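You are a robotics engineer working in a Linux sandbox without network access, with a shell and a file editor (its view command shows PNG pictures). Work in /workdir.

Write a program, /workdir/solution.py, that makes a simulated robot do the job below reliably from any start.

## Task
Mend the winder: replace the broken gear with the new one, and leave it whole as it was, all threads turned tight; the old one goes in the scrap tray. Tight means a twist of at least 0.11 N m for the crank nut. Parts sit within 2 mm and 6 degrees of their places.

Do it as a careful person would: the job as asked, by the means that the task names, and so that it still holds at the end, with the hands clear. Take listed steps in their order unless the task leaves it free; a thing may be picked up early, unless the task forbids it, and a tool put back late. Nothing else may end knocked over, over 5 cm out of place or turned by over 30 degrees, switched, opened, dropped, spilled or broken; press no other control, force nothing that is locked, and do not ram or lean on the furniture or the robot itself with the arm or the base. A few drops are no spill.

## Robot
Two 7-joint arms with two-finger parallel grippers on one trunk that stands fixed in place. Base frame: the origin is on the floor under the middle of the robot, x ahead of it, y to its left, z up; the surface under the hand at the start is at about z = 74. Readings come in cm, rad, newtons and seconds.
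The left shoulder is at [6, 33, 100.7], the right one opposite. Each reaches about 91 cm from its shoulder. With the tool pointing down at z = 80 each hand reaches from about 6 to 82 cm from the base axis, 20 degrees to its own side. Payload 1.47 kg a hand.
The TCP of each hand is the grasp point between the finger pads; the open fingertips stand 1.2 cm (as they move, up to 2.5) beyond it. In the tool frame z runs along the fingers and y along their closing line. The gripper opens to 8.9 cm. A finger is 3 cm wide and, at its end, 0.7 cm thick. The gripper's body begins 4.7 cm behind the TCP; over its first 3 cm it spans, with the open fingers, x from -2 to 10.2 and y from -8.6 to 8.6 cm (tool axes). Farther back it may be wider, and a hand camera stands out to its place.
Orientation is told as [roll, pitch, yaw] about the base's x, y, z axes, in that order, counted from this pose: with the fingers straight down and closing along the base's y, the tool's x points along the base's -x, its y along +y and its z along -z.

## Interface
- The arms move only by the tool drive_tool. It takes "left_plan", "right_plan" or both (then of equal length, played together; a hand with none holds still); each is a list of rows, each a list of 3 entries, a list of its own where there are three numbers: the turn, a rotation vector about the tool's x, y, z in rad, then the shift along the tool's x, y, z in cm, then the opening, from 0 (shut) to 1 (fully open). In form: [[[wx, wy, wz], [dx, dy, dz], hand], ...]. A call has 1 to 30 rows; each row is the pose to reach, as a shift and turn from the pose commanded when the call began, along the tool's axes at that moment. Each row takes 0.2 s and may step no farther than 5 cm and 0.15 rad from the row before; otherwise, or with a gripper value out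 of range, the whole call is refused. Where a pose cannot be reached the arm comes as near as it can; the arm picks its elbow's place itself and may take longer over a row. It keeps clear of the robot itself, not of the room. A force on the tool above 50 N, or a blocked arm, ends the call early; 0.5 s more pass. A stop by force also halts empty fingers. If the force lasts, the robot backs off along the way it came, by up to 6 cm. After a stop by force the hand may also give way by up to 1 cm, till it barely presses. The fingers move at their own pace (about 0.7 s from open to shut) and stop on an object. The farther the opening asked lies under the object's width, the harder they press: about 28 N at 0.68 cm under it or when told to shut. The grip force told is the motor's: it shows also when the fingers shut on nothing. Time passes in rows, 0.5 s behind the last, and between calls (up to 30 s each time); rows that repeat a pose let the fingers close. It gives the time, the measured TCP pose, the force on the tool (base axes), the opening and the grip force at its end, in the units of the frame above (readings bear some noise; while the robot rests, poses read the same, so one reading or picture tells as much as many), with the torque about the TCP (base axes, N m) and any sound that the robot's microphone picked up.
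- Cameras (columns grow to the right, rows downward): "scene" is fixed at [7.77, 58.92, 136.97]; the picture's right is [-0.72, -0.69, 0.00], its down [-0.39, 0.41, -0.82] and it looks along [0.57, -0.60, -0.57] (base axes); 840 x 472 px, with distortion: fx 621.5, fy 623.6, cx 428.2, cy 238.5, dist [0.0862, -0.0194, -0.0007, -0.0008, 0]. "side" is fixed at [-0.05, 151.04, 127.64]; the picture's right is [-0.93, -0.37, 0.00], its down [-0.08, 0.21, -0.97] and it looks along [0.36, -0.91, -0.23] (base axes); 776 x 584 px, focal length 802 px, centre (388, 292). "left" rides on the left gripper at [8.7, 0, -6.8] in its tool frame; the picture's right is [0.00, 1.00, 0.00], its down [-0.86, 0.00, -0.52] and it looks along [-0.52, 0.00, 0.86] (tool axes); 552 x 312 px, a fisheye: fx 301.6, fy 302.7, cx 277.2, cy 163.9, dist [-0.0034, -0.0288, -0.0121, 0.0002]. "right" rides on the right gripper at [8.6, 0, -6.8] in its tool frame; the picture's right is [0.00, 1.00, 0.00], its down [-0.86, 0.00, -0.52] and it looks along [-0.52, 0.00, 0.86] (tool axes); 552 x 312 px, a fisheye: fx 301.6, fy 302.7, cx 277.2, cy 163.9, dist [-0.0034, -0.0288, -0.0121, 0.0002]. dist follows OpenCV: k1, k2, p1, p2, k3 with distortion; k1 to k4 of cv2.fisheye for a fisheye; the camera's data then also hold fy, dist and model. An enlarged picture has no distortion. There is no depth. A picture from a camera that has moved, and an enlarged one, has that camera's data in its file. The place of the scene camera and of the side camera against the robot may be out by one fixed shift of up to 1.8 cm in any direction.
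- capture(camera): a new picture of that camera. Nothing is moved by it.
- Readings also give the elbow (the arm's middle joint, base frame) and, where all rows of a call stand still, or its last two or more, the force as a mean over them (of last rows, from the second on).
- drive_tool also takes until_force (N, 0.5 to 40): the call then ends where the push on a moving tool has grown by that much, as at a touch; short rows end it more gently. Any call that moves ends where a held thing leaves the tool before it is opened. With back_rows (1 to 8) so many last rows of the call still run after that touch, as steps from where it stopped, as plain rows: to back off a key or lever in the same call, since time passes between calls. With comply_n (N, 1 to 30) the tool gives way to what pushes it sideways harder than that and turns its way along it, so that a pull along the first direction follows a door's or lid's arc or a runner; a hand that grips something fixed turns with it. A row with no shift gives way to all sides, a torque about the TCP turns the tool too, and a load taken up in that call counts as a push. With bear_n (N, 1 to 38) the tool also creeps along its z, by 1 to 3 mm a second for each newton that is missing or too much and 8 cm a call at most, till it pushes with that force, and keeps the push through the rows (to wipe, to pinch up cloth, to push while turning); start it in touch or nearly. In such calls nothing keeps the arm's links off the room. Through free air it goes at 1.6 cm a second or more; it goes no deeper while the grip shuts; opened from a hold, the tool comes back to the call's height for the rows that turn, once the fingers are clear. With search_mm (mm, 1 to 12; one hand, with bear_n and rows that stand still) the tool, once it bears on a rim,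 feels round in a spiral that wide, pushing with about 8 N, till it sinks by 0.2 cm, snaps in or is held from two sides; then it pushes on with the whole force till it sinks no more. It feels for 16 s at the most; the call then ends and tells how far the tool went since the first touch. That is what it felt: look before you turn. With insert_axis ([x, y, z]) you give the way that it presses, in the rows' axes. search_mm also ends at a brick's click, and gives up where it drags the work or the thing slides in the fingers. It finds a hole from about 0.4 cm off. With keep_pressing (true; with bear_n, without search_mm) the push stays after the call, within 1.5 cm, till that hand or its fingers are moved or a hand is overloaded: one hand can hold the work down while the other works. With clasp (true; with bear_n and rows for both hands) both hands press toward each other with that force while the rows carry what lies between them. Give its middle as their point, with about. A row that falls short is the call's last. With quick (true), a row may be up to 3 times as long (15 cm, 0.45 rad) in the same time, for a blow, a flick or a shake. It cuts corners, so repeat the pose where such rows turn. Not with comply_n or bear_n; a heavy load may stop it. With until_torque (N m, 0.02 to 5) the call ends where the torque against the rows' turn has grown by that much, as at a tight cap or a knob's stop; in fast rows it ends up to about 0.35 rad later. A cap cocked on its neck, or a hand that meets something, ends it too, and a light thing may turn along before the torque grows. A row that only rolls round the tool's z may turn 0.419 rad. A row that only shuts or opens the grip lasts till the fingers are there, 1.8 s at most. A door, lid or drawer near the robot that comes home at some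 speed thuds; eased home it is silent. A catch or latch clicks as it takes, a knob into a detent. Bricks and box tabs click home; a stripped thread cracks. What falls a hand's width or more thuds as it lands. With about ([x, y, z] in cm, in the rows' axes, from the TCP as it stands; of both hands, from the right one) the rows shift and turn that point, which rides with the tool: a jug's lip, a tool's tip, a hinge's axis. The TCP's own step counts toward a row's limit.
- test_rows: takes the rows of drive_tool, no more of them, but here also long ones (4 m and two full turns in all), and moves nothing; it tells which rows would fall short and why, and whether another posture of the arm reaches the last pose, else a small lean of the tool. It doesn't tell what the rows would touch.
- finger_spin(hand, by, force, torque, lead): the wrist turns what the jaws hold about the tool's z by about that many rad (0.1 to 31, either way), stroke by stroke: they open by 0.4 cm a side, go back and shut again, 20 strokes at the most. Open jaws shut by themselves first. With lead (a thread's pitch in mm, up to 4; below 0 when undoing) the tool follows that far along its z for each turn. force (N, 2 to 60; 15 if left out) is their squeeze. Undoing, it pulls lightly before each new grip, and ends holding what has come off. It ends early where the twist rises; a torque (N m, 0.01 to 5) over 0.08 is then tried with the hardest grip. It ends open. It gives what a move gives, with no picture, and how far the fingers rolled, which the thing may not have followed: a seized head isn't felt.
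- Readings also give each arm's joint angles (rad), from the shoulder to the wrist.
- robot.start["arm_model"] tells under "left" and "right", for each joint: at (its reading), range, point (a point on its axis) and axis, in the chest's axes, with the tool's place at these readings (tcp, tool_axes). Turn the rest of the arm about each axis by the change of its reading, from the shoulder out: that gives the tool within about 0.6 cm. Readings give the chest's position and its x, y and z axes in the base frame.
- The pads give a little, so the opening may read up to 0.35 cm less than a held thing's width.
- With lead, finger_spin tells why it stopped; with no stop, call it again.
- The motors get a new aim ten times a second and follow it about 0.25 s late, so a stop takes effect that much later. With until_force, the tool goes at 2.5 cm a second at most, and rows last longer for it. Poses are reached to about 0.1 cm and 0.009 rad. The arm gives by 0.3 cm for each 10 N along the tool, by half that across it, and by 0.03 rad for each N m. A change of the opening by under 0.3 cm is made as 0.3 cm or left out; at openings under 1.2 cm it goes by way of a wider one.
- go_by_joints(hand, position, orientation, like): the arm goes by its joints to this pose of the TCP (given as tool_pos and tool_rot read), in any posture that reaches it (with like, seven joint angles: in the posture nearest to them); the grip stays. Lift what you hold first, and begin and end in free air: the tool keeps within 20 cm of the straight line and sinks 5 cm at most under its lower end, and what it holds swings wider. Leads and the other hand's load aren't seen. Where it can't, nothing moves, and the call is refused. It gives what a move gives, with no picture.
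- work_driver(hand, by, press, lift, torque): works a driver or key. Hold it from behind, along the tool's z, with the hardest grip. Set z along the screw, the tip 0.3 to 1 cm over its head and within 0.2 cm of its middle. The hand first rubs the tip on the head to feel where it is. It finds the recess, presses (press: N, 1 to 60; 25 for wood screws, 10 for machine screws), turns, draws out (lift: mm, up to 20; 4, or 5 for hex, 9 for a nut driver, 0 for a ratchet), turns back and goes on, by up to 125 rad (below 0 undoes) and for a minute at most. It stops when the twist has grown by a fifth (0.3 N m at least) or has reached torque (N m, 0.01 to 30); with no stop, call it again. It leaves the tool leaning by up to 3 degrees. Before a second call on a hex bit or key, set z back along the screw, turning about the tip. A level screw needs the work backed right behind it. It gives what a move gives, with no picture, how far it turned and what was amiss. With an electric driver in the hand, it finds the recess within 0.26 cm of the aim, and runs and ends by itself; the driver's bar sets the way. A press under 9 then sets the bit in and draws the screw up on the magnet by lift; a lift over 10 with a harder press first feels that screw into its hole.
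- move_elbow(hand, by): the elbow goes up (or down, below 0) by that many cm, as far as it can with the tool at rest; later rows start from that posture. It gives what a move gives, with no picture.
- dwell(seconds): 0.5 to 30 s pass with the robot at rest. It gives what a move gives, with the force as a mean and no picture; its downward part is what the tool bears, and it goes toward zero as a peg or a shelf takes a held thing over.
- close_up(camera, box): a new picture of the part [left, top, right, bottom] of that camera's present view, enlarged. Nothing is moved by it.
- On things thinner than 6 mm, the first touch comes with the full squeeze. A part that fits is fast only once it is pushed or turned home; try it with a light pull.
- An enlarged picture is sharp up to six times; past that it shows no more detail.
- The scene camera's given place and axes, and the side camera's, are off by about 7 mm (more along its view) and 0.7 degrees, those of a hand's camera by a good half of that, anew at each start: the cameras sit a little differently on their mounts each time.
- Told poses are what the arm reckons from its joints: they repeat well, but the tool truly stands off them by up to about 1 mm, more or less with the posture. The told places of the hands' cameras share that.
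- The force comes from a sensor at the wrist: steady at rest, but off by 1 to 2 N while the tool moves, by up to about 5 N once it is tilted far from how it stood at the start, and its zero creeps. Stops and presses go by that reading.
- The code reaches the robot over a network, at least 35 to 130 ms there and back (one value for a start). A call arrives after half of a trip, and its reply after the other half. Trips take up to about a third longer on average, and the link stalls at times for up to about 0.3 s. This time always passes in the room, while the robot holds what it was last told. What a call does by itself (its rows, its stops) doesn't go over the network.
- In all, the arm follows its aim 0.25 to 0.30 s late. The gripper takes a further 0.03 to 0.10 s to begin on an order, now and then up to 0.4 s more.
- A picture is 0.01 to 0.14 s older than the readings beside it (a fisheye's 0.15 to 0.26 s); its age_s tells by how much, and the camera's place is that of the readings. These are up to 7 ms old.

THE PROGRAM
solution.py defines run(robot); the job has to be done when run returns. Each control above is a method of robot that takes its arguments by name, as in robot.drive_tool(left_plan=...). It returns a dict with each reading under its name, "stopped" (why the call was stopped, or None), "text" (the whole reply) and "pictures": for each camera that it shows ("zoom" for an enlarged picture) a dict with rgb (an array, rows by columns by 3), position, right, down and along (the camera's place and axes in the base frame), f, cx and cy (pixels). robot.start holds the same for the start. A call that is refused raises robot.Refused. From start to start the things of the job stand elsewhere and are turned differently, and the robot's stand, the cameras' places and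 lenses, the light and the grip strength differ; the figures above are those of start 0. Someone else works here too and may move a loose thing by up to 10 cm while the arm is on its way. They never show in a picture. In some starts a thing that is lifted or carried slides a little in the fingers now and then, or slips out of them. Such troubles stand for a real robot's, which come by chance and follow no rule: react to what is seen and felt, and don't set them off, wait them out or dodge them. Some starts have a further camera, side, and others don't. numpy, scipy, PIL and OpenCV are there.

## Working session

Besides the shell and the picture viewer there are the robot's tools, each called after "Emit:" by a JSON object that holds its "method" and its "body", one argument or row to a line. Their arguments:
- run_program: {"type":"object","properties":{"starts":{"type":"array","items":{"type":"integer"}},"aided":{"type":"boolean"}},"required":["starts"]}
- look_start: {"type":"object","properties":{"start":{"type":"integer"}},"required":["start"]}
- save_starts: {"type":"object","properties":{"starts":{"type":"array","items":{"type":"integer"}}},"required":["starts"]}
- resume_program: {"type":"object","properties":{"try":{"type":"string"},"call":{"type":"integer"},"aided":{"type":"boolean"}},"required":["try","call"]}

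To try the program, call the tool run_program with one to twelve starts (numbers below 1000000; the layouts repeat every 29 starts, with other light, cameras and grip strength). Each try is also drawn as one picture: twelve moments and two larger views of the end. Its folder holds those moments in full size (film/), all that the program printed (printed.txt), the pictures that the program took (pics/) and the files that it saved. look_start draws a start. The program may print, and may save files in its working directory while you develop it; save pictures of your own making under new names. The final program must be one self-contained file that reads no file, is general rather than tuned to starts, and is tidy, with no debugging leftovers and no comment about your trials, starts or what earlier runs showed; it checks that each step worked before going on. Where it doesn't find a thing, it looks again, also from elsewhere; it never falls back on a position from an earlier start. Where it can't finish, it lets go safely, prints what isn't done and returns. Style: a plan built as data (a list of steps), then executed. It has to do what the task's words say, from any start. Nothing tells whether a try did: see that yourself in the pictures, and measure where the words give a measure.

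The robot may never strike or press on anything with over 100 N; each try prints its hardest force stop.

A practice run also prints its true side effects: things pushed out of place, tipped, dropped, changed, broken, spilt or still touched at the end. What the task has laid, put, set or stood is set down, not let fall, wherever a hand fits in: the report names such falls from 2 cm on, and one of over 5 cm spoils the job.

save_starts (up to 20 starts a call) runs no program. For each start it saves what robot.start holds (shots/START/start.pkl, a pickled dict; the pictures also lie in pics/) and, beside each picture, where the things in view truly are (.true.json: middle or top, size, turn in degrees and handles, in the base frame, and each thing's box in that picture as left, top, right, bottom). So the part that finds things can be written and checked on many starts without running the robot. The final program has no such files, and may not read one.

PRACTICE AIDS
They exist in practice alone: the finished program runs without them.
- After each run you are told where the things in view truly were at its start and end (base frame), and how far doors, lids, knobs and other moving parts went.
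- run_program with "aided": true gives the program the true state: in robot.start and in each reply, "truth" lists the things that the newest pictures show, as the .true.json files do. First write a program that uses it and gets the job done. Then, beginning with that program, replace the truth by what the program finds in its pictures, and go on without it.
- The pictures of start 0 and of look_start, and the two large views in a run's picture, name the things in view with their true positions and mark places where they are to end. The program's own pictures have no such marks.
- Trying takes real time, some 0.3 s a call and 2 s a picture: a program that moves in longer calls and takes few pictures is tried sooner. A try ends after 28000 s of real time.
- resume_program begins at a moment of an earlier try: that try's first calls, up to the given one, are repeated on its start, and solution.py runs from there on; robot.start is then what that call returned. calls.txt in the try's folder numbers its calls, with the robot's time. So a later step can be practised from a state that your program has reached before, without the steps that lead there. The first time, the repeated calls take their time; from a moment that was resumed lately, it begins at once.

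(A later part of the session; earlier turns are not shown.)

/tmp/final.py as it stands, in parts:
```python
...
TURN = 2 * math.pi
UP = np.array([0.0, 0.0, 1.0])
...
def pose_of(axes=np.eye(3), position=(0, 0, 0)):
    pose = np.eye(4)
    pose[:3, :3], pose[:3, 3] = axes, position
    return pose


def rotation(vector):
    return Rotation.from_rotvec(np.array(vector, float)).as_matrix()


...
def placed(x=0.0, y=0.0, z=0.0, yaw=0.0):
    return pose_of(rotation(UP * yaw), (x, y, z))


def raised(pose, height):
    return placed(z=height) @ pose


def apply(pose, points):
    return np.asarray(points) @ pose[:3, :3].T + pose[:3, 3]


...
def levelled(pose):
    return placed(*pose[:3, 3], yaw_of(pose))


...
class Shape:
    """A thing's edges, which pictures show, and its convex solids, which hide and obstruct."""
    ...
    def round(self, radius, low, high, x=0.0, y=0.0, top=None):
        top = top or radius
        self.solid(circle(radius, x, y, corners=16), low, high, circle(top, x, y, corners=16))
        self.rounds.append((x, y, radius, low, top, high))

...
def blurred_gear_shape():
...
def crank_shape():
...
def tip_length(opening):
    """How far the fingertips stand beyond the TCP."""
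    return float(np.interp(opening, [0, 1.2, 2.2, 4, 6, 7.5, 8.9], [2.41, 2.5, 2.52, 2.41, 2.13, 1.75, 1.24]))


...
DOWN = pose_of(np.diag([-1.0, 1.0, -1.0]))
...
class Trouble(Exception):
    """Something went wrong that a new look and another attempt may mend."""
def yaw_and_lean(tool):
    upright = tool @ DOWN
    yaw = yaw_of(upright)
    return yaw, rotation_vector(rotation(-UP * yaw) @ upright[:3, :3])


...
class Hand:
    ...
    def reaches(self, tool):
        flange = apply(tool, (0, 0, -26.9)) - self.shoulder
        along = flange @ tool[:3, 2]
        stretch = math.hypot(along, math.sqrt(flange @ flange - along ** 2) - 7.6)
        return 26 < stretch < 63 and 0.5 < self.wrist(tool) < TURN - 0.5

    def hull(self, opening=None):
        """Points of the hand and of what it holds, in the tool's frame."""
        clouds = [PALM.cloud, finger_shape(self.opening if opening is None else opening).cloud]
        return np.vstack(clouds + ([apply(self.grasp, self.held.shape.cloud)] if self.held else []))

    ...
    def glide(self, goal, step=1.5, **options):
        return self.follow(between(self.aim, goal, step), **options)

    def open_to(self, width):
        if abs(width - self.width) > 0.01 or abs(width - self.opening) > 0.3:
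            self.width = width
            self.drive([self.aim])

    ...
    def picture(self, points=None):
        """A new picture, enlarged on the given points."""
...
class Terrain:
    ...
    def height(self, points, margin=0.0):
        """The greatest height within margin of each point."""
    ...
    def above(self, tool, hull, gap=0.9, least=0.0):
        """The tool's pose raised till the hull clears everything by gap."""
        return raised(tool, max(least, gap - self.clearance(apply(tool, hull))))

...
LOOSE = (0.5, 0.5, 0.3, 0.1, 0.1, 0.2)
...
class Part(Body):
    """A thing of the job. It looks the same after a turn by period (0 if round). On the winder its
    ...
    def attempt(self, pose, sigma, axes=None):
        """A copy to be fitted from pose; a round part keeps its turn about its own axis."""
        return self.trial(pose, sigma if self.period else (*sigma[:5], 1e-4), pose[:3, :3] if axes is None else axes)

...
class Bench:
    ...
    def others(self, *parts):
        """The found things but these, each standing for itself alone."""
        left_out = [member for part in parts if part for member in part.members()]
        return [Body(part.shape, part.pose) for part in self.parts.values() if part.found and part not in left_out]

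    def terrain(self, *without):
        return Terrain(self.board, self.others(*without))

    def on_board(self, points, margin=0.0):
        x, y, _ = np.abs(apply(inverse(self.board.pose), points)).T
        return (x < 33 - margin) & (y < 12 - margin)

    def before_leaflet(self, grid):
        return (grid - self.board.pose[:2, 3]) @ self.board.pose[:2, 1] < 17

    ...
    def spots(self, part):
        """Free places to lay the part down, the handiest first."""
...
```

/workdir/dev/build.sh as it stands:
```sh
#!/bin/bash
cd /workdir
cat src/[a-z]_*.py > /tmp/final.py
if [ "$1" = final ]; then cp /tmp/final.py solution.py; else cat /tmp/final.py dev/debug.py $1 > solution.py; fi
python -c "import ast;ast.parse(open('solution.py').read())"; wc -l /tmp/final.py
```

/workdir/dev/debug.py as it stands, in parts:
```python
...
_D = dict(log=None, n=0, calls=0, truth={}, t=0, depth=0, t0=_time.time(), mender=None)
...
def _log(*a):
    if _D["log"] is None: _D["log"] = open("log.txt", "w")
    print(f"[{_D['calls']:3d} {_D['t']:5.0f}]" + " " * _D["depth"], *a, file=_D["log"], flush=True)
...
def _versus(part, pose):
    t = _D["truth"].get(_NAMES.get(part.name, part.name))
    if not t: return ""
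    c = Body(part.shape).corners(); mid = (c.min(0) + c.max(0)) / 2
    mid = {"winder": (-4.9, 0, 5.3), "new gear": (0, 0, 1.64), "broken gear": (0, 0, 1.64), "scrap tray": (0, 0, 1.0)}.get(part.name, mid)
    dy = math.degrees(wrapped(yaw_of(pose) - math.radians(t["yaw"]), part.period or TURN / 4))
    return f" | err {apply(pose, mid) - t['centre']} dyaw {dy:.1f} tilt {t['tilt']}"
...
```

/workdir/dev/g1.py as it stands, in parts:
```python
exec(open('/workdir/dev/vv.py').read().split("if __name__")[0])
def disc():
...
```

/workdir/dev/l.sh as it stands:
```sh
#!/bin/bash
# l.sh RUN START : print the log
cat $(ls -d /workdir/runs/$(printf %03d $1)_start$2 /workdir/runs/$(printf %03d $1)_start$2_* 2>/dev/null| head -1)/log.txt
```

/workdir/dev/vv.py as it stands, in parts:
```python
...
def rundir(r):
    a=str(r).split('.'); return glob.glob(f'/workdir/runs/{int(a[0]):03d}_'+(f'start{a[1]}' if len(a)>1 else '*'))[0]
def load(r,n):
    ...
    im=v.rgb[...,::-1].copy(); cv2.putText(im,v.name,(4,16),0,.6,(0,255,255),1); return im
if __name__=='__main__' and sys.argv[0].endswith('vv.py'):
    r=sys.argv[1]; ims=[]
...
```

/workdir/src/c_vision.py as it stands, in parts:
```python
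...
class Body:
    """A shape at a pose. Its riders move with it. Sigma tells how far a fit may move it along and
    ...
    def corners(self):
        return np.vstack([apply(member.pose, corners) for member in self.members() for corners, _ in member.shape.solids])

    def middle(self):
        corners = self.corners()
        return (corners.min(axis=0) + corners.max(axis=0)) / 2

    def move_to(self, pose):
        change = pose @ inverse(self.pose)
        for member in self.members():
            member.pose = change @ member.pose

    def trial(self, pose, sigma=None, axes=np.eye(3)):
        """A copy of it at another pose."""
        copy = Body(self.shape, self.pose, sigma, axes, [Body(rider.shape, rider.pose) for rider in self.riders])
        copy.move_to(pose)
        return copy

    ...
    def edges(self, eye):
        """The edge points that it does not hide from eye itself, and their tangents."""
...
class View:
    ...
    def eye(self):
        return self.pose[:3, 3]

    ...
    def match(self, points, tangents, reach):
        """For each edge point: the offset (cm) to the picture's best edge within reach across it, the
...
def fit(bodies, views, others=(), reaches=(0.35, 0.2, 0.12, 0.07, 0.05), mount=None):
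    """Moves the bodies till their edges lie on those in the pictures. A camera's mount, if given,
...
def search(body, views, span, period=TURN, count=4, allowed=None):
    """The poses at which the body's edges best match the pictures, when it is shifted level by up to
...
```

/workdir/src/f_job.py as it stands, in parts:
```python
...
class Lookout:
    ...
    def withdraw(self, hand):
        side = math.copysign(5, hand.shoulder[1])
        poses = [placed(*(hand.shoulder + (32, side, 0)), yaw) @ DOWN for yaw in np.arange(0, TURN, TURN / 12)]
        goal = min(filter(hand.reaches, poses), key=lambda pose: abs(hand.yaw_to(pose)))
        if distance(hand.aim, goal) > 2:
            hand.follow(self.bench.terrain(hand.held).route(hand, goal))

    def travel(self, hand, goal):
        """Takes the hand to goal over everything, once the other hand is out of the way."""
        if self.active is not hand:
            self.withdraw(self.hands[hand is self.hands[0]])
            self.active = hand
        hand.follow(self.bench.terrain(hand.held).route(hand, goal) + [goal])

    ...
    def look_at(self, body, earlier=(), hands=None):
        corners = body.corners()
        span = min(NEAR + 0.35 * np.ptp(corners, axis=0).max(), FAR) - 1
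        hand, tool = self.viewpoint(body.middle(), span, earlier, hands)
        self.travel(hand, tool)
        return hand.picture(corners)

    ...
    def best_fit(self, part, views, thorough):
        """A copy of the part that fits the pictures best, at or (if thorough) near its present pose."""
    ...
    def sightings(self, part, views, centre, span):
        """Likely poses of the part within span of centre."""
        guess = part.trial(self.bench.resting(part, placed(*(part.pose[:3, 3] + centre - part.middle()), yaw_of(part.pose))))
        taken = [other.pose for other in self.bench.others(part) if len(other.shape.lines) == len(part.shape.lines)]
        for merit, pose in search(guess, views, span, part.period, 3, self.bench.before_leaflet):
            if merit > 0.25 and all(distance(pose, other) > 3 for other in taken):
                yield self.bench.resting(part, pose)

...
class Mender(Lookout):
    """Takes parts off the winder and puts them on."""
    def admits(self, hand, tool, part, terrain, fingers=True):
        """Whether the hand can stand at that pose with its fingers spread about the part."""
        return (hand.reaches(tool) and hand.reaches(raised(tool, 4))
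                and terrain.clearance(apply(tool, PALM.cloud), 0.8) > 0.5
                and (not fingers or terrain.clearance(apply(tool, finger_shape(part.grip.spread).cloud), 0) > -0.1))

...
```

```bash
cd /workdir; dev/l.sh 20 2 | grep -A14 -m1 "TROUBLE" | grep fit | cut -c1-200; python dev/vv.py 20.2 4 450 o24 o25 o26 o27 28 29 30 31; python - <<'E'
import pickle,numpy as np
s=pickle.load(open('/workdir/shots/1/start.pkl','rb'))
m=s['arm_model']['left']
for k in m: print(k,m[k])
E
```

```text
[115   355]     fit broken gear v[28] (False,) score 0.18 n550 free [55.46 7.61 80.25] y-90.0 t0.9 | err [ 0.54 -2.1   2.69] dyaw -1.0 tilt 15 0.1s
[117   358]     fit broken gear v[28, 29] (True,) score 0.18 n811 free [57.00 9.26 79.87] y-4.1 t1.6 | err [ 2.09 -0.39  2.31] dyaw -5.1 tilt 15 1.7s
at [1.32436, -0.77632, -0.7552, 2.21657, -0.50423, 1.5509, -2.39843]
range [[-3.05433, 3.05433], [-2.02458, 2.05949], [-3.05433, 3.05433], [-0.05236, 3.15905], [-3.05433, 3.05433], [-1.65806, 3.10669], [-3.05433, 3.05433]]
point [[6.0, 33.0, 0.0], [6.0, 33.0, 0.0], [0.99, 52.91, 20.9], [5.15, 51.14, 23.58], [32.95, 30.56, 29.63], [32.95, 30.56, 29.63], [38.55, 25.45, 19.91]]
axis [[0.0, 0.0, -1.0], [0.9698, 0.2439, 0.0], [0.1709, -0.6795, -0.7135], [0.5868, 0.6519, -0.4803], [-0.7349, 0.6778, 0.022], [0.678, 0.7351, 0.0031], [-0.0007, -0.0037, 1.0]]
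slides [False, False, False, False, False, False, False]
tcp [38.56, 25.5, 4.93]
tool_axes [[-1.0, 0.0018, -0.0007], [0.0018, 1.0, 0.0037], [0.0007, 0.0037, -1.0]]
```

View /tmp/a.png

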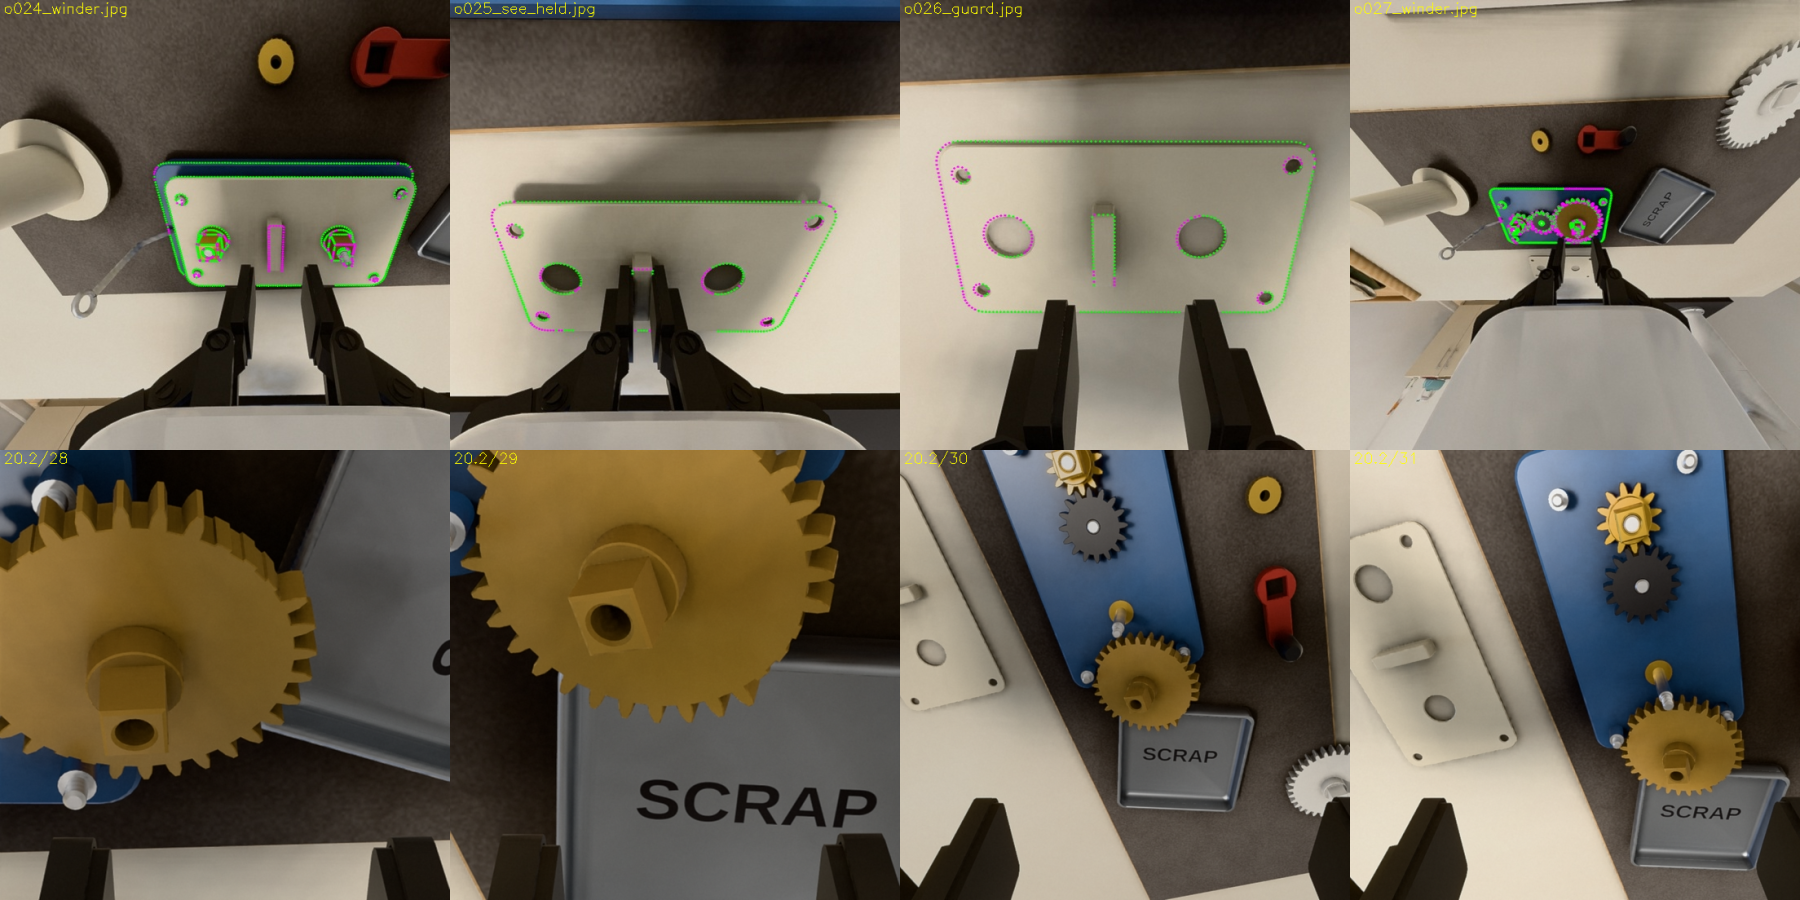

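```bash
cd /workdir; cat > dev/x1.py <<'E'
def _survey(self):
    _D["mender"] = self
    bench, board = self.bench, self.bench.board
    views = [hand.first_view for hand in self.hands]
    pose = search(board, views, 28, TURN / 2, 1)[0][1]
    found = board.trial(pose @ placed(yaw=TURN / 2 * (pose[0, 1] < 0)), board.sigma)
    fit([found], views, reaches=(1.5, 1.0, 0.6)); board.move_to(found.pose)
    for part in (bench.base, bench.tray):
        part.move_to(raised(board.pose, 0.8))
        part.move_to(next(self.sightings(part, views, board.middle(), 33), part.pose)); part.found = True
        _log("guess", part.name, _versus(part, part.pose))
    gear, taken = bench.parts["new gear"], bench.terrain()
    gear.move_to(search(Body(blurred_gear_shape(), raised(board.pose, 0.8)), views, 40, 0, 1, lambda grid: (
        bench.before_leaflet(grid) & (taken.height(grid, 2.0) < board.pose[2, 3] + 1)))[0][1]); gear.found = True
    _log("guess gear", _versus(gear, gear.pose))
    for hand, part in zip(self.hands, (bench.base, gear)):
      try:
        fingers = lambda: hand.picture(apply(hand.pose, [(x, y, z) for x in (-2, 2) for y in (-4, 4) for z in (-1, 3)]))
        hand.open_to(5.0)
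        self.withdraw(hand); fingers()
        seen = []
        for _ in range(3): seen.append(self.look_at(part, seen, [hand]))
        yaw = yaw_and_lean(hand.aim)[0]
        for lean in (0.35, -0.35):
            tool = placed(yaw=yaw) @ DOWN @ pose_of(rotation([0, lean, 0])); camera = tool @ hand.camera
            tool[:3, 3] = part.middle() - camera[:3, 2] * 26 - camera[:3, 3]
            tool = bench.terrain().above(tool, hand.hull(), 3)
            if hand.reaches(tool): self.travel(hand, tool); hand.picture(part.corners())
        hand.open_to(2.0); nut = bench.parts["nut"]; bench.parts["cone"].name = "c"
        spot = next(s @ DOWN for sp in bench.spots(Part("n", crank_shape(), 0)) for s in [sp @ placed(yaw=y) for y in np.arange(0, 6, .5)] if bench.on_board(s[:3, 3], 3) and self.admits(hand, raised(s @ DOWN, 2.6), nut, bench.terrain()))
        self.travel(hand, raised(spot, 4.5)); hand.glide(raised(spot, 1.3), 0.12, until_force=2.5)
        _log("TOUCH", hand.name, hand.pose[2, 3] - tip_length(hand.opening), hand.force)
        hand.glide(raised(hand.aim, 3))
      except (Trouble, StopIteration) as e: _log("trouble", e)
    raise Trouble("end")
Mender.survey = _survey
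E
dev/build.sh dev/x1.py
```

```text
1431 /tmp/final.py
```

Emit:
{"method": "run_program", "body": {
  "starts": [0,1,3,4,10,13,17,20,26,27],
  "aided": true
}}

```text
start 0: the program ran to its end; ended at 72 s after 33 calls; force stops 0; side effects: none; picture: runs/021_start0/film.png
truly, at the start (base frame, cm): winder base middle [60.4, 18.5, 80.1], turned -119.0 degrees; new gear middle [64.1, -11.7, 76.4], turned -112.0 degrees; gear guard middle [59.8, 17.5, 78.8], turned -119.0 degrees; winder crank middle [57.0, 12.6, 80.7], turned -119.0 degrees; winding cone middle [62.6, 22.5, 83.3], turned -119.0 degrees; crank nut middle [57.9, 14.2, 80.9], turned -119.0 degrees; broken gear middle [57.9, 14.2, 78.3], turned -119.0 degrees; scrap tray top [52.2, -2.5, 75.2], turned -4.0 degrees; scrap tray middle [52.2, -2.5, 75.8], turned -94.0 degrees; winder parts board middle [58.9, 18.3, 74.4], turned -94.0 degrees
truly, at the end (base frame, cm): winder base middle [60.4, 18.5, 80.1], turned -119.0 degrees; new gear middle [64.1, -11.7, 76.4], turned -112.0 degrees; gear guard middle [59.8, 17.5, 78.8], turned -119.0 degrees; winder crank middle [57.0, 12.6, 80.7], turned -119.0 degrees; winding cone middle [62.6, 22.5, 83.3], turned -119.0 degrees; crank nut middle [57.9, 14.2, 80.9], turned -119.0 degrees; broken gear middle [57.9, 14.2, 78.3], turned -119.0 degrees; scrap tray top [52.2, -2.5, 75.2], turned -4.0 degrees; winder parts board middle [58.9, 18.3, 74.4], turned -94.0 degrees
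Stopped: end. Not done: take the cone off, unscrew the crank nut, take the crank off, take the guard off, lay the broken gear in the scrap tray, see how the small wheels stand, put the new gear on, put the guard on, put the crank on, screw the crank nut tight, put the cone on.
calls 33 pictures 10 t 72 real 79

start 1: the program ran to its end; ended at 69 s after 32 calls; force stops 0; side effects: none; picture: runs/021_start1/film.png
truly, at the start (base frame, cm): winder base middle [63.8, 19.9, 80.1], turned -93.0 degrees; new gear middle [71.1, -14.5, 76.4], turned 44.0 degrees; gear guard middle [63.7, 18.8, 78.8], turned -93.0 degrees; winder crank middle [63.4, 13.2, 80.7], turned -93.0 degrees; winding cone middle [64.0, 24.6, 83.3], turned -93.0 degrees; crank nut middle [63.5, 15.0, 80.9], turned -93.0 degrees; broken gear middle [63.5, 15.0, 78.3], turned -93.0 degrees; scrap tray top [52.7, -1.8, 75.2], turned 9.0 degrees; scrap tray middle [52.7, -1.8, 75.8], turned -81.0 degrees; winder parts board middle [59.4, 18.7, 74.4], turned -90.0 degrees
truly, at the end (base frame, cm): winder base middle [63.8, 19.9, 80.1], turned -93.0 degrees; new gear middle [71.1, -14.5, 76.4], turned 44.0 degrees; gear guard middle [63.7, 18.8, 78.8], turned -93.0 degrees; winder crank middle [63.4, 13.2, 80.7], turned -93.0 degrees; winding cone middle [64.0, 24.6, 83.3], turned -93.0 degrees; crank nut middle [63.5, 15.0, 80.9], turned -93.0 degrees; broken gear middle [63.5, 15.0, 78.3], turned -93.0 degrees; scrap tray top [52.7, -1.8, 75.2], turned 9.0 degrees; winder parts board middle [59.4, 18.7, 74.4], turned -90.0 degrees
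Stopped: end. Not done: take the cone off, unscrew the crank nut, take the crank off, take the guard off, lay the broken gear in the scrap tray, see how the small wheels stand, put the new gear on, put the guard on, put the crank on, screw the crank nut tight, put the cone on.
calls 32 pictures 10 t 69 real 73

start 3: the program ran to its end; ended at 68 s after 33 calls; force stops 0; side effects: none; picture: runs/021_start3/film.png
truly, at the start (base frame, cm): winder base middle [58.0, 12.2, 80.1], turned -68.0 degrees; new gear middle [63.3, -22.7, 76.4], turned -25.0 degrees; gear guard middle [58.5, 11.1, 78.8], turned -68.0 degrees; winder crank middle [60.6, 5.9, 80.7], turned -68.0 degrees; winding cone middle [56.3, 16.5, 83.3], turned -68.0 degrees; crank nut middle [59.9, 7.6, 80.9], turned -68.0 degrees; broken gear middle [59.9, 7.6, 78.3], turned -68.0 degrees; scrap tray top [51.2, -14.0, 75.2], turned -4.0 degrees; scrap tray middle [51.2, -14.0, 75.8], turned -94.0 degrees; winder parts board middle [58.1, 6.7, 74.4], turned -94.0 degrees
truly, at the end (base frame, cm): winder base middle [58.0, 12.2, 80.1], turned -68.0 degrees; new gear middle [63.3, -22.7, 76.4], turned -25.0 degrees; gear guard middle [58.5, 11.1, 78.8], turned -68.0 degrees; winder crank middle [60.6, 5.9, 80.7], turned -68.0 degrees; winding cone middle [56.3, 16.5, 83.3], turned -68.0 degrees; crank nut middle [59.9, 7.6, 80.9], turned -68.0 degrees; broken gear middle [59.9, 7.6, 78.3], turned -68.0 degrees; scrap tray top [51.2, -14.0, 75.2], turned -4.0 degrees; scrap tray middle [51.2, -14.0, 75.8], turned -94.0 degrees; lavender soap middle [57.0, 60.0, 75.0], turned -95.0 degrees; folded jumper middle [40.4, 75.5, 78.3], turned -89.0 degrees; cedar ring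 middle [58.0, 68.0, 74.8], turned 90.0 degrees
Stopped: end. Not done: take the cone off, unscrew the crank nut, take the crank off, take the guard off, lay the broken gear in the scrap tray, see how the small wheels stand, put the new gear on, put the guard on, put the crank on, screw the crank nut tight, put the cone on.
calls 33 pictures 10 t 68 real 67

start 4: the program ran to its end; ended at 75 s after 35 calls; force stops 0; side effects: none; picture: runs/021_start4/film.png
truly, at the start (base frame, cm): winder base middle [61.8, 10.5, 80.1], turned -75.0 degrees; new gear middle [70.9, -32.3, 76.4], turned -132.0 degrees; spindle pinion middle [60.6, 15.0, 78.3], turned -75.0 degrees; gear guard middle [62.1, 9.4, 78.8], turned -75.0 degrees; winder crank middle [63.5, 3.9, 80.7], turned -75.0 degrees; winding cone middle [60.6, 15.0, 83.3], turned -75.0 degrees; crank nut middle [63.1, 5.7, 80.9], turned -75.0 degrees; broken gear middle [63.1, 5.7, 78.3], turned -75.0 degrees; scrap tray top [65.9, -14.9, 75.2], turned -50.0 degrees; winder parts board middle [63.4, -3.7, 74.4], turned -90.0 degrees; scrap tray middle [65.9, -14.9, 75.8], turned -140.0 degrees
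truly, at the end (base frame, cm): winder base middle [61.8, 10.5, 80.1], turned -75.0 degrees; new gear middle [70.9, -32.3, 76.4], turned -132.0 degrees; spindle pinion middle [60.6, 15.0, 78.3], turned -75.0 degrees; gear guard middle [62.1, 9.4, 78.8], turned -75.0 degrees; winder crank middle [63.5, 3.9, 80.7], turned -75.0 degrees; winding cone middle [60.6, 15.0, 83.3], turned -75.0 degrees; crank nut middle [63.1, 5.7, 80.9], turned -75.0 degrees; broken gear middle [63.1, 5.7, 78.3], turned -75.0 degrees; scrap tray top [65.9, -14.9, 75.2], turned -50.0 degrees; folded jumper middle [45.4, 65.5, 78.3], turned -89.0 degrees; lavender soap middle [62.0, 50.0, 75.0], turned -95.0 degrees; folded jumper middle [46.0, 66.3, 75.8], turned -91.0 degrees; woollens tray middle [43.5, 68.5, 75.1], turned -90.0 degrees; cedar ring middle [63.0, 58.0, 74.8], turned 90.0 degrees; scrap tray middle [65.9, -14.9, 75.8], turned -140.0 degrees
Stopped: end. Not done: take the cone off, unscrew the crank nut, take the crank off, take the guard off, lay the broken gear in the scrap tray, see how the small wheels stand, put the new gear on, put the guard on, put the crank on, screw the crank nut tight, put the cone on.
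calls 35 pictures 11 t 74 real 80

start 10: the program ran to its end; ended at 61 s after 25 calls; force stops 0; side effects: none; picture: runs/021_start10/film.png
truly, at the start (base frame, cm): winder base middle [62.4, 21.6, 80.1], turned -102.0 degrees; new gear middle [72.0, -24.9, 76.2], turned 159.0 degrees; gear guard middle [62.1, 20.5, 78.8], turned -102.0 degrees; winder crank middle [61.0, 15.0, 80.7], turned -102.0 degrees; winding cone middle [63.3, 26.2, 83.3], turned -102.0 degrees; crank nut middle [61.3, 16.8, 80.9], turned -102.0 degrees; broken gear middle [61.3, 16.8, 78.3], turned -102.0 degrees; scrap tray top [60.4, -3.8, 75.2], turned 88.0 degrees; scrap tray middle [60.4, -3.8, 75.8], turned -2.0 degrees; winder parts board middle [63.0, 9.6, 74.4], turned -89.0 degrees
truly, at the end (base frame, cm): winder base middle [62.4, 21.6, 80.1], turned -102.0 degrees; new gear middle [72.0, -24.9, 76.2], turned 159.0 degrees; gear guard middle [62.1, 20.5, 78.8], turned -102.0 degrees; winder crank middle [61.0, 15.0, 80.7], turned -102.0 degrees; winding cone middle [63.3, 26.2, 83.3], turned -102.0 degrees; crank nut middle [61.3, 16.8, 80.9], turned -102.0 degrees; broken gear middle [61.3, 16.8, 78.3], turned -102.0 degrees; scrap tray top [60.4, -3.8, 75.2], turned 88.0 degrees; lavender soap middle [62.0, 65.0, 75.0], turned -95.0 degrees
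Stopped: end. Not done: take the cone off, unscrew the crank nut, take the crank off, take the guard off, lay the broken gear in the scrap tray, see how the small wheels stand, put the new gear on, put the guard on, put the crank on, screw the crank nut tight, put the cone on.
calls 25 pictures 8 t 61 real 64

start 13: the program ran to its end; ended at 82 s after 35 calls; force stops 0; side effects: none; picture: runs/021_start13/film.png
truly, at the start (base frame, cm): winder base middle [67.2, 5.9, 80.1], turned -113.0 degrees; new gear middle [79.5, -29.4, 76.4], turned -99.0 degrees; gear guard middle [66.8, 4.9, 78.8], turned -113.0 degrees; winder crank middle [64.6, -0.3, 80.7], turned -113.0 degrees; winding cone middle [69.0, 10.2, 83.3], turned -113.0 degrees; crank nut middle [65.3, 1.4, 80.9], turned -113.0 degrees; broken gear middle [65.3, 1.4, 78.3], turned -113.0 degrees; scrap tray top [66.2, -16.0, 75.2], turned 155.0 degrees; scrap tray middle [66.2, -16.0, 75.8], turned 65.0 degrees; winder parts board middle [69.1, -4.9, 74.4], turned -85.0 degrees; lavender soap middle [67.0, 55.0, 75.0], turned -95.0 degrees
truly, at the end (base frame, cm): winder base middle [67.2, 5.9, 80.1], turned -113.0 degrees; new gear middle [79.6, -29.4, 76.4], turned -99.0 degrees; gear guard middle [66.8, 4.9, 78.8], turned -113.0 degrees; winder crank middle [64.6, -0.3, 80.7], turned -113.0 degrees; winding cone middle [69.0, 10.2, 83.3], turned -113.0 degrees; crank nut middle [65.3, 1.4, 80.9], turned -113.0 degrees; broken gear middle [65.3, 1.4, 78.3], turned -113.0 degrees; scrap tray top [66.2, -16.0, 75.2], turned 155.0 degrees; folded jumper middle [50.4, 70.5, 78.3], turned -89.0 degrees; lavender soap middle [67.0, 55.0, 75.0], turned -95.0 degrees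; folded jumper middle [51.0, 71.3, 75.8], turned -91.0 degrees; scrap tray middle [66.2, -16.0, 75.8], turned 65.0 degrees
Stopped: end. Not done: take the cone off, unscrew the crank nut, take the crank off, take the guard off, lay the broken gear in the scrap tray, see how the small wheels stand, put the new gear on, put the guard on, put the crank on, screw the crank nut tight, put the cone on.
calls 35 pictures 10 t 82 real 84

start 17: the program ran to its end; ended at 77 s after 33 calls; force stops 0; side effects: none; picture: runs/021_start17/film.png
truly, at the start (base frame, cm): winder base middle [69.6, 15.2, 80.1], turned -73.0 degrees; new gear middle [77.5, -22.9, 76.4], turned 14.0 degrees; gear guard middle [69.9, 14.1, 78.8], turned -73.0 degrees; winder crank middle [71.5, 8.8, 80.7], turned -73.0 degrees; winding cone middle [68.3, 19.7, 83.3], turned -73.0 degrees; crank nut middle [71.0, 10.5, 80.9], turned -73.0 degrees; broken gear middle [71.0, 10.5, 78.3], turned -73.0 degrees; scrap tray top [62.1, -13.5, 75.2], turned -4.0 degrees; scrap tray middle [62.1, -13.5, 75.8], turned -94.0 degrees; winder parts board middle [69.0, 7.2, 74.4], turned -94.0 degrees; lavender soap middle [67.0, 65.0, 75.0], turned -95.0 degrees
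truly, at the end (base frame, cm): winder base middle [69.6, 15.2, 80.1], turned -73.0 degrees; new gear middle [77.5, -22.9, 76.4], turned 14.0 degrees; gear guard middle [69.9, 14.1, 78.8], turned -73.0 degrees; winder crank middle [71.5, 8.8, 80.7], turned -73.0 degrees; winding cone middle [68.3, 19.7, 83.3], turned -73.0 degrees; crank nut middle [71.0, 10.5, 80.9], turned -73.0 degrees; broken gear middle [71.0, 10.5, 78.3], turned -73.0 degrees; scrap tray top [62.1, -13.5, 75.2], turned -4.0 degrees; scrap tray middle [62.1, -13.5, 75.8], turned -94.0 degrees
Stopped: end. Not done: take the cone off, unscrew the crank nut, take the crank off, take the guard off, lay the broken gear in the scrap tray, see how the small wheels stand, put the new gear on, put the guard on, put the crank on, screw the crank nut tight, put the cone on.
calls 33 pictures 10 t 77 real 81

start 20: the program ran to its end; ended at 61 s after 29 calls; force stops 0; side effects: none; picture: runs/021_start20/film.png
truly, at the start (base frame, cm): winder base middle [64.9, 11.8, 80.1], turned -85.0 degrees; new gear middle [75.9, -13.5, 76.4], turned 77.0 degrees; gear guard middle [65.0, 10.7, 78.8], turned -85.0 degrees; winder crank middle [65.5, 5.1, 80.7], turned -85.0 degrees; winding cone middle [64.4, 16.4, 83.3], turned -85.0 degrees; crank nut middle [65.3, 6.9, 80.9], turned -85.0 degrees; broken gear middle [65.3, 6.9, 78.3], turned -85.0 degrees; scrap tray top [61.4, -8.7, 75.2], turned -80.0 degrees; scrap tray middle [61.4, -8.7, 75.8], turned -170.0 degrees; winder parts board middle [65.0, 14.2, 74.4], turned -91.0 degrees
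truly, at the end (base frame, cm): winder base middle [64.9, 11.8, 80.1], turned -85.0 degrees; new gear middle [75.9, -13.5, 76.4], turned 77.0 degrees; gear guard middle [65.0, 10.7, 78.8], turned -85.0 degrees; winder crank middle [65.5, 5.1, 80.7], turned -85.0 degrees; winding cone middle [64.4, 16.4, 83.3], turned -85.0 degrees; crank nut middle [65.3, 6.9, 80.9], turned -85.0 degrees; broken gear middle [65.3, 6.9, 78.3], turned -85.0 degrees; scrap tray top [61.4, -8.7, 75.2], turned -80.0 degrees; winder parts board middle [65.0, 14.2, 74.4], turned -91.0 degrees
Stopped: end. Not done: take the cone off, unscrew the crank nut, take the crank off, take the guard off, lay the broken gear in the scrap tray, see how the small wheels stand, put the new gear on, put the guard on, put the crank on, screw the crank nut tight, put the cone on.
calls 29 pictures 10 t 61 real 69

start 26: the program ran to its end; ended at 72 s after 35 calls; force stops 0; side effects: none; picture: runs/021_start26/film.png
truly, at the start (base frame, cm): winder base middle [60.0, 21.3, 80.1], turned -86.0 degrees; new gear middle [70.9, -16.3, 76.3], turned 176.0 degrees; gear guard middle [60.0, 20.2, 78.8], turned -86.0 degrees; winder crank middle [60.5, 14.6, 80.7], turned -86.0 degrees; winding cone middle [59.6, 26.0, 83.3], turned -86.0 degrees; crank nut middle [60.3, 16.4, 80.9], turned -86.0 degrees; broken gear middle [60.3, 16.4, 78.3], turned -86.0 degrees; scrap tray top [65.7, 0.9, 75.2], turned 78.0 degrees; winder parts board middle [59.1, 12.5, 74.4], turned -93.0 degrees; scrap tray middle [65.7, 0.9, 75.8], turned -12.0 degrees
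truly, at the end (base frame, cm): winder base middle [60.0, 21.3, 80.1], turned -86.0 degrees; new gear middle [70.9, -16.3, 76.3], turned 176.0 degrees; gear guard middle [60.0, 20.2, 78.8], turned -86.0 degrees; winder crank middle [60.5, 14.6, 80.7], turned -86.0 degrees; winding cone middle [59.6, 26.0, 83.3], turned -86.0 degrees; crank nut middle [60.3, 16.4, 80.9], turned -86.0 degrees; broken gear middle [60.3, 16.4, 78.3], turned -86.0 degrees; scrap tray top [65.7, 0.9, 75.2], turned 78.0 degrees; winder parts board middle [59.1, 12.5, 74.4], turned -93.0 degrees
Stopped: end. Not done: take the cone off, unscrew the crank nut, take the crank off, take the guard off, lay the broken gear in the scrap tray, see how the small wheels stand, put the new gear on, put the guard on, put the crank on, screw the crank nut tight, put the cone on.
calls 35 pictures 11 t 72 real 75

start 27: the program ran to its end; ended at 67 s after 28 calls; force stops 0; side effects: none; picture: runs/021_start27/film.png
truly, at the start (base frame, cm): winder base middle [72.1, 13.9, 80.1], turned -99.0 degrees; new gear middle [78.8, -11.1, 76.4], turned 92.0 degrees; gear guard middle [71.9, 12.8, 78.8], turned -99.0 degrees; winder crank middle [71.0, 7.2, 80.7], turned -99.0 degrees; winding cone middle [72.8, 18.5, 83.3], turned -99.0 degrees; crank nut middle [71.3, 9.0, 80.9], turned -99.0 degrees; broken gear middle [71.3, 9.0, 78.3], turned -99.0 degrees; scrap tray top [62.6, -6.2, 75.2], turned -1.0 degrees; scrap tray middle [62.6, -6.2, 75.8], turned -91.0 degrees
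truly, at the end (base frame, cm): winder base middle [72.1, 13.9, 80.1], turned -99.0 degrees; new gear middle [78.8, -11.1, 76.4], turned 92.0 degrees; gear guard middle [71.9, 12.8, 78.8], turned -99.0 degrees; winder crank middle [71.0, 7.2, 80.7], turned -99.0 degrees; winding cone middle [72.8, 18.5, 83.3], turned -99.0 degrees; crank nut middle [71.3, 9.0, 80.9], turned -99.0 degrees; broken gear middle [71.3, 9.0, 78.3], turned -99.0 degrees; scrap tray top [62.6, -6.2, 75.2], turned -1.0 degrees
Stopped: end. Not done: take the cone off, unscrew the crank nut, take the crank off, take the guard off, lay the broken gear in the scrap tray, see how the small wheels stand, put the new gear on, put the guard on, put the crank on, screw the crank nut tight, put the cone on.
calls 28 pictures 9 t 67 real 62
```

```bash
cd /workdir; for d in runs/021_*; do echo $d $(ls $d/v*.pkl | wc -l); grep -E "guess|TOUCH|trouble|Error" $d/log.txt | cut -c12-120; done
```

```text
runs/021_start0 10
 guess winder  | err [-0.13 -0.46 -0.01] dyaw 0.9 tilt 0
 guess scrap tray  | err [-0.11 -0.49 -0.01] dyaw 0.3 tilt 0
 guess gear  | err [ 0.44 -0.44  0.03] dyaw 18.3 tilt 0
 TOUCH left 74.7942 [0.2 0.2 0.1]
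 TOUCH right 74.7842 [-0.1 -0.3  0.5]
runs/021_start1 10
 guess winder  | err [-0.66 -0.37 -0.  ] dyaw -1.1 tilt 0
 guess scrap tray  | err [-0.92 -0.68 -0.  ] dyaw -0.8 tilt 0
 guess gear  | err [ 0.43 -0.08  0.04] dyaw -44.6 tilt 10
 TOUCH left 74.714 [-0.1  0.1  0.4]
 TOUCH right 74.844 [0.  0.4 1. ]
runs/021_start10 8
 guess winder  | err [-0.6   0.28 -0.01] dyaw -0.3 tilt 0
 guess scrap tray  | err [-0.41  0.06 -0.01] dyaw 0.9 tilt 0
 guess gear  | err [-17.01  59.06   0.23] dyaw 21.9 tilt 8
 TOUCH left 74.8242 [0.2 0.4 0.2]
 trouble the right arm did not get there: out of reach
runs/021_start13 10
 guess winder  | err [-0.3  -0.84 -0.  ] dyaw -4.5 tilt 0
 guess scrap tray  | err [ 0.17 -1.2  -0.  ] dyaw 89.1 tilt 0
 guess gear  | err [-21.08  51.8    0.04] dyaw 14.5 tilt 0
 TOUCH left 74.7938 [-0.1 -0.1  0.6]
 TOUCH right 75.0438 [0.2 0.3 0.8]
runs/021_start17 10
 guess winder  | err [-0.61  0.04 -0.01] dyaw -1.7 tilt 0
 guess scrap tray  | err [-0.49  0.   -0.01] dyaw -0.6 tilt 0
 guess gear  | err [-0.49  0.7   0.03] dyaw -18.6 tilt 0
 TOUCH left 74.744 [-0.2  0.2  0.6]
 TOUCH right 74.78399999999999 [-0.2  0.1  0.3]
runs/021_start20 10
 guess winder  | err [-0.26  0.09 -0.01] dyaw 0.3 tilt 0
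 guess scrap tray  | err [-0.47 -0.5  -0.01] dyaw -1.7 tilt 0
 guess gear  | err [0.74 0.05 0.03] dyaw 11.7 tilt 0
 TOUCH left 74.844 [-0.1  0.3  0.4]
 trouble 
runs/021_start26 11
 guess winder  | err [-0.26 -0.34 -0.01] dyaw 0.1 tilt 0
 guess scrap tray  | err [ 0.13 -0.12 -0.01] dyaw -1.4 tilt 0
 guess gear  | err [-20.37   0.68   0.13] dyaw 1.4 tilt 9
 TOUCH left 74.80399999999999 [0.  0.  0.1]
 TOUCH right 74.794 [ 0.2 -0.3  0.5]
runs/021_start27 9
 guess winder  | err [-0.68 -0.1  -0.01] dyaw -1.4 tilt 0
 guess scrap tray  | err [-1.4   0.1  -0.01] dyaw 89.0 tilt 0
 guess gear  | err [0.2  0.4  0.03] dyaw -1.9 tilt 0
 TOUCH left 74.69399999999999 [-0.3  0.   0.7]
 trouble 
runs/021_start3 10
 guess winder  | err [-0.1   0.6  -0.01] dyaw 0.2 tilt 0
 guess scrap tray  | err [ 0.31  0.22 -0.01] dyaw -0.4 tilt 0
 guess gear  | err [-0.14  0.87  0.03] dyaw 20.6 tilt 0
 TOUCH left 74.80399999999999 [0.3 0.3 0.6]
 TOUCH right 74.874 [-0.1  0.3  0.7]
runs/021_start4 11
 guess winder  | err [-0.25  0.52  0.  ] dyaw -2.1 tilt 0
 guess scrap tray  | err [-0.43  0.91  0.  ] dyaw -89.3 tilt 0
 guess gear  | err [-24.53  10.41   0.04] dyaw 41.7 tilt 0
 TOUCH left 74.964 [-0.2 -0.2  0.5]
 TOUCH right 74.80399999999999 [-0.2  0.1  0.1]
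```

```bash
cd /workdir; cat > dev/c1.py <<'E'
exec(open('/workdir/dev/vv.py').read().split("if __name__")[0])
import re
class L(Lookout):
    def __init__(s,b): s.bench=b
for st in sys.argv[1:]:
    r=f'21.{st}'; V=[load(r,n+1) for n in range(len(glob.glob(rundir(r)+'/v*.pkl')))]
    touch=[float(x) for x in re.findall(r'TOUCH \w+ ([\d.]+)',open(rundir(r)+'/log.txt').read())]
    for hi,(h,nm) in enumerate((('left','winder'),('right','new gear'))):
        W=[v for v in V if v.d['hand']==h]; b=W[0].bench; part=b.parts[nm]; lk=L(b); t=W[0].truth['crank nut' if hi==0 else 'new gear']
        if len(W)<4 or np.linalg.norm(part.pose[:2,3]-t['centre'][:2])>3: continue
        mount=np.eye(4)
        for v in W: v.mount=mount
        F,W=W[0],W[1:]
        fits=[lk.best_fit(part,[v],True) for v in W]
        out=f'{st:>2} {h[0]} '+' '.join(f'{f.score:.2f}' for f in fits)
        def solve(idx):
            A=np.vstack([np.hstack([np.eye(3),-W[i].told[:3,:3]]) for i in idx]+[np.hstack([np.zeros((3,3)),np.eye(3)*.1])]); y=np.concatenate([fits[i].pose[:3,3] for i in idx]+[np.zeros(3)])
            return np.linalg.lstsq(A,y,rcond=None)[0]
        sig=LOOSE if hi else (.5,.5,.5,.001,.001,.2)
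        for name,idx,fing in (('lean',range(len(W)),0),('fing',range(3),1),('all',range(len(W)),1)):
            x=solve(idx); mount[:]=placed(*x[3:]); P=fits[0].pose.copy() if hi else levelled(fits[0].pose); P[:3,3]=x[:3]
            if fing:
                best=[]; m0=mount.copy(); up=W[0].told[2,:3]
                for dz in np.arange(-1,1.01,.1):
                    mount[:]=placed(*(m0[:3,3]+dz*up)); p,tg=F.fingers.shape.edges(UP)
                    off,g,cl,sc=F.match(apply(F.fingers.pose,p),tg@F.fingers.pose[:3,:3].T,.12); best.append(((cl*np.exp(-(off/.08)**2)).mean(),dz))
                dz=max(best)[1]; mount[:]=placed(*(m0[:3,3]+dz*up)); P=raised(P,dz)
            body=part.attempt(P,sig)
            views=[W[i] for i in idx]+([F] if fing else [])
            sh=W[0].fingers.shape; keep=sh.lines
            if not fing:
                for v in views: v.fingers=Body(Shape(1),v.fingers.pose); v.fingers.shape.solids=sh.solids; v.fingers.shape.lines=[(np.zeros((1,3)),np.zeros((1,3)))]
            fs=fit([body],views,b.others(part),(.35,.25,.18,.12,.07,.05,.05),mount)
            if not fing:
                for v in views: v.fingers=Body(sh,v.fingers.pose)
            e=body.pose[:3,3]-[*t['centre'][:2],74.8 if hi==0 else t['centre'][2]-1.64]
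            out+=f' | {name} s{body.score:.2f}/{fs:.2f} e{e} m{W[0].told[:3,:3].T@W[0].told[:3,:3]@mount[:3,3]}'
        print(out,'touch',round(touch[hi]-74.8,2) if hi<len(touch) else '',flush=True)
E
(python dev/c1.py 0 1 3 4 10 > /tmp/o1 2>&1 &) ; python dev/c1.py 13 17 20 26 27 > /tmp/o2 2>&1; sleep 15; cat /tmp/o1 /tmp/o2
```

```text
 0 l 0.68 0.73 0.72 0.74 | lean s0.72/0.00 e[0.08 0.02 0.12] m[-0.07 -0.1   0.4 ] | fing s0.71/0.63 e[0.09 0.01 0.15] m[-0.13 -0.12  0.37] | all s0.70/0.60 e[0.09 0.01 0.13] m[-0.14 -0.09  0.4 ] touch -0.01
 0 r 0.87 0.88 0.85 0.85 | lean s0.75/0.00 e[ 0.04  0.05 -0.01] m[-0.15 -0.26 -0.6 ] | fing s0.71/0.43 e[ 0.04  0.06 -0.03] m[-0.07 -0.31 -0.62] | all s0.74/0.40 e[ 0.03  0.05 -0.05] m[-0.15 -0.32 -0.58] touch -0.02
 1 l 0.67 0.24 0.65 0.67 | lean s0.67/0.00 e[-0.13 -0.15 -0.01] m[0.28 0.39 0.03] | fing s0.67/0.71 e[-0.16 -0.16  0.01] m[ 0.44  0.4  -0.  ] | all s0.67/0.67 e[-0.15 -0.15  0.  ] m[0.4  0.42 0.01] touch -0.09
 1 r 0.86 0.34 0.87 0.84 | lean s0.86/0.00 e[-0.12  0.28  0.09] m[-0.19  0.31  0.04] | fing s0.87/0.39 e[-0.12  0.28 -0.02] m[-0.26  0.25  0.12] | all s0.86/0.33 e[-0.12  0.28  0.05] m[-0.22  0.24  0.09] touch 0.04
 3 l 0.66 0.47 0.65 0.71 | lean s0.68/0.00 e[-0.   -0.05 -0.01] m[-0.67 -0.41 -0.6 ] | fing s0.67/0.77 e[ 0.01 -0.04  0.14] m[-0.72 -0.33 -0.72] | all s0.68/0.75 e[ 0.02 -0.05  0.09] m[-0.72 -0.32 -0.7 ] touch 0.0
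 3 r 0.84 0.84 0.84 0.83 | lean s0.84/0.00 e[0.04 0.03 0.02] m[-0.05 -0.03 -0.07] | fing s0.82/0.42 e[0.04 0.03 0.11] m[-0.03 -0.03 -0.16] | all s0.83/0.36 e[0.04 0.03 0.05] m[-0.06 -0.01 -0.13] touch 0.07
 4 l 0.69 0.70 0.31 0.71 | lean s0.69/0.00 e[0.05 0.01 0.17] m[-0.11 -0.31  0.06] | fing s0.69/0.66 e[0.08 0.03 0.24] m[-0.19 -0.32 -0.01] | all s0.69/0.63 e[0.07 0.01 0.21] m[-0.17 -0.32  0.  ] touch 0.16
10 l 0.71 0.77 0.44 0.73 | lean s0.72/0.00 e[ 0.02 -0.05  0.03] m[ 0.28 -0.13 -0.59] | fing s0.71/0.64 e[ 0.01 -0.05  0.11] m[ 0.3  -0.23 -0.67] | all s0.71/0.64 e[-0.   -0.05  0.06] m[ 0.3  -0.23 -0.64] touch 0.02
13 l 0.41 0.69 0.69 0.66 | lean s0.68/0.00 e[-0.02 -0.04  0.09] m[0.13 0.07 1.26] | fing s0.69/0.58 e[-0.03 -0.04  0.11] m[0.15 0.05 1.23] | all s0.68/0.60 e[-0.03 -0.03  0.12] m[0.14 0.12 1.23] touch -0.01
17 l 0.64 0.69 0.68 0.43 | lean s0.67/0.00 e[-0.04  0.04 -0.09] m[-0.37  0.52  0.33] | fing s0.67/0.58 e[-0.04  0.04  0.02] m[-0.34  0.53  0.22] | all s0.66/0.55 e[-0.05  0.04 -0.03] m[-0.33  0.64  0.27] touch -0.06
17 r 0.82 0.83 0.84 0.79 | lean s0.85/0.00 e[ 0.05  0.03 -0.1 ] m[-0.36  0.19 -0.01] | fing s0.85/0.36 e[ 0.03  0.02 -0.03] m[-0.45  0.22 -0.09] | all s0.85/0.34 e[ 0.02  0.02 -0.  ] m[-0.43  0.26 -0.1 ] touch -0.02
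20 l 0.63 0.58 0.65 0.71 | lean s0.64/0.00 e[ 0.01 -0.03  0.15] m[ 0.12 -0.23  0.24] | fing s0.62/0.64 e[ 0.02 -0.03  0.11] m[ 0.08 -0.2   0.27] | all s0.64/0.61 e[ 0.03 -0.02  0.14] m[ 0.09 -0.21  0.26] touch 0.04
20 r 0.86 0.84 0.84 0.83 | lean s0.84/0.00 e[-0.01  0.07  0.06] m[-0.32 -0.51  0.33] | fing s0.84/0.32 e[-0.02  0.07  0.07] m[-0.34 -0.51  0.31] | all s0.84/0.29 e[-0.02  0.07  0.07] m[-0.34 -0.5   0.32] touch 
26 l 0.62 0.29 0.69 0.75 | lean s0.69/0.00 e[0.03 0.11 0.13] m[ 0.42  0.05 -0.43] | fing s0.67/0.78 e[0.01 0.11 0.11] m[ 0.47  0.03 -0.4 ] | all s0.70/0.75 e[0.01 0.11 0.12] m[ 0.46  0.03 -0.41] touch 0.0
27 l 0.64 0.71 0.73 0.71 | lean s0.69/0.00 e[-0.01  0.23  0.04] m[ 0.35 -0.   -0.6 ] | fing s0.68/0.70 e[0.01 0.23 0.02] m[ 0.33 -0.05 -0.58] | all s0.69/0.70 e[-0.    0.23  0.01] m[ 0.35 -0.04 -0.57] touch -0.11
27 r 0.85 0.86 0.85 | lean s0.78/0.00 e[0.04 0.02 0.05] m[0.09 0.32 0.16] | fing s0.78/0.40 e[0.04 0.03 0.05] m[0.16 0.26 0.15] | all s0.78/0.40 e[0.04 0.03 0.05] m[0.16 0.26 0.15] touch 
```

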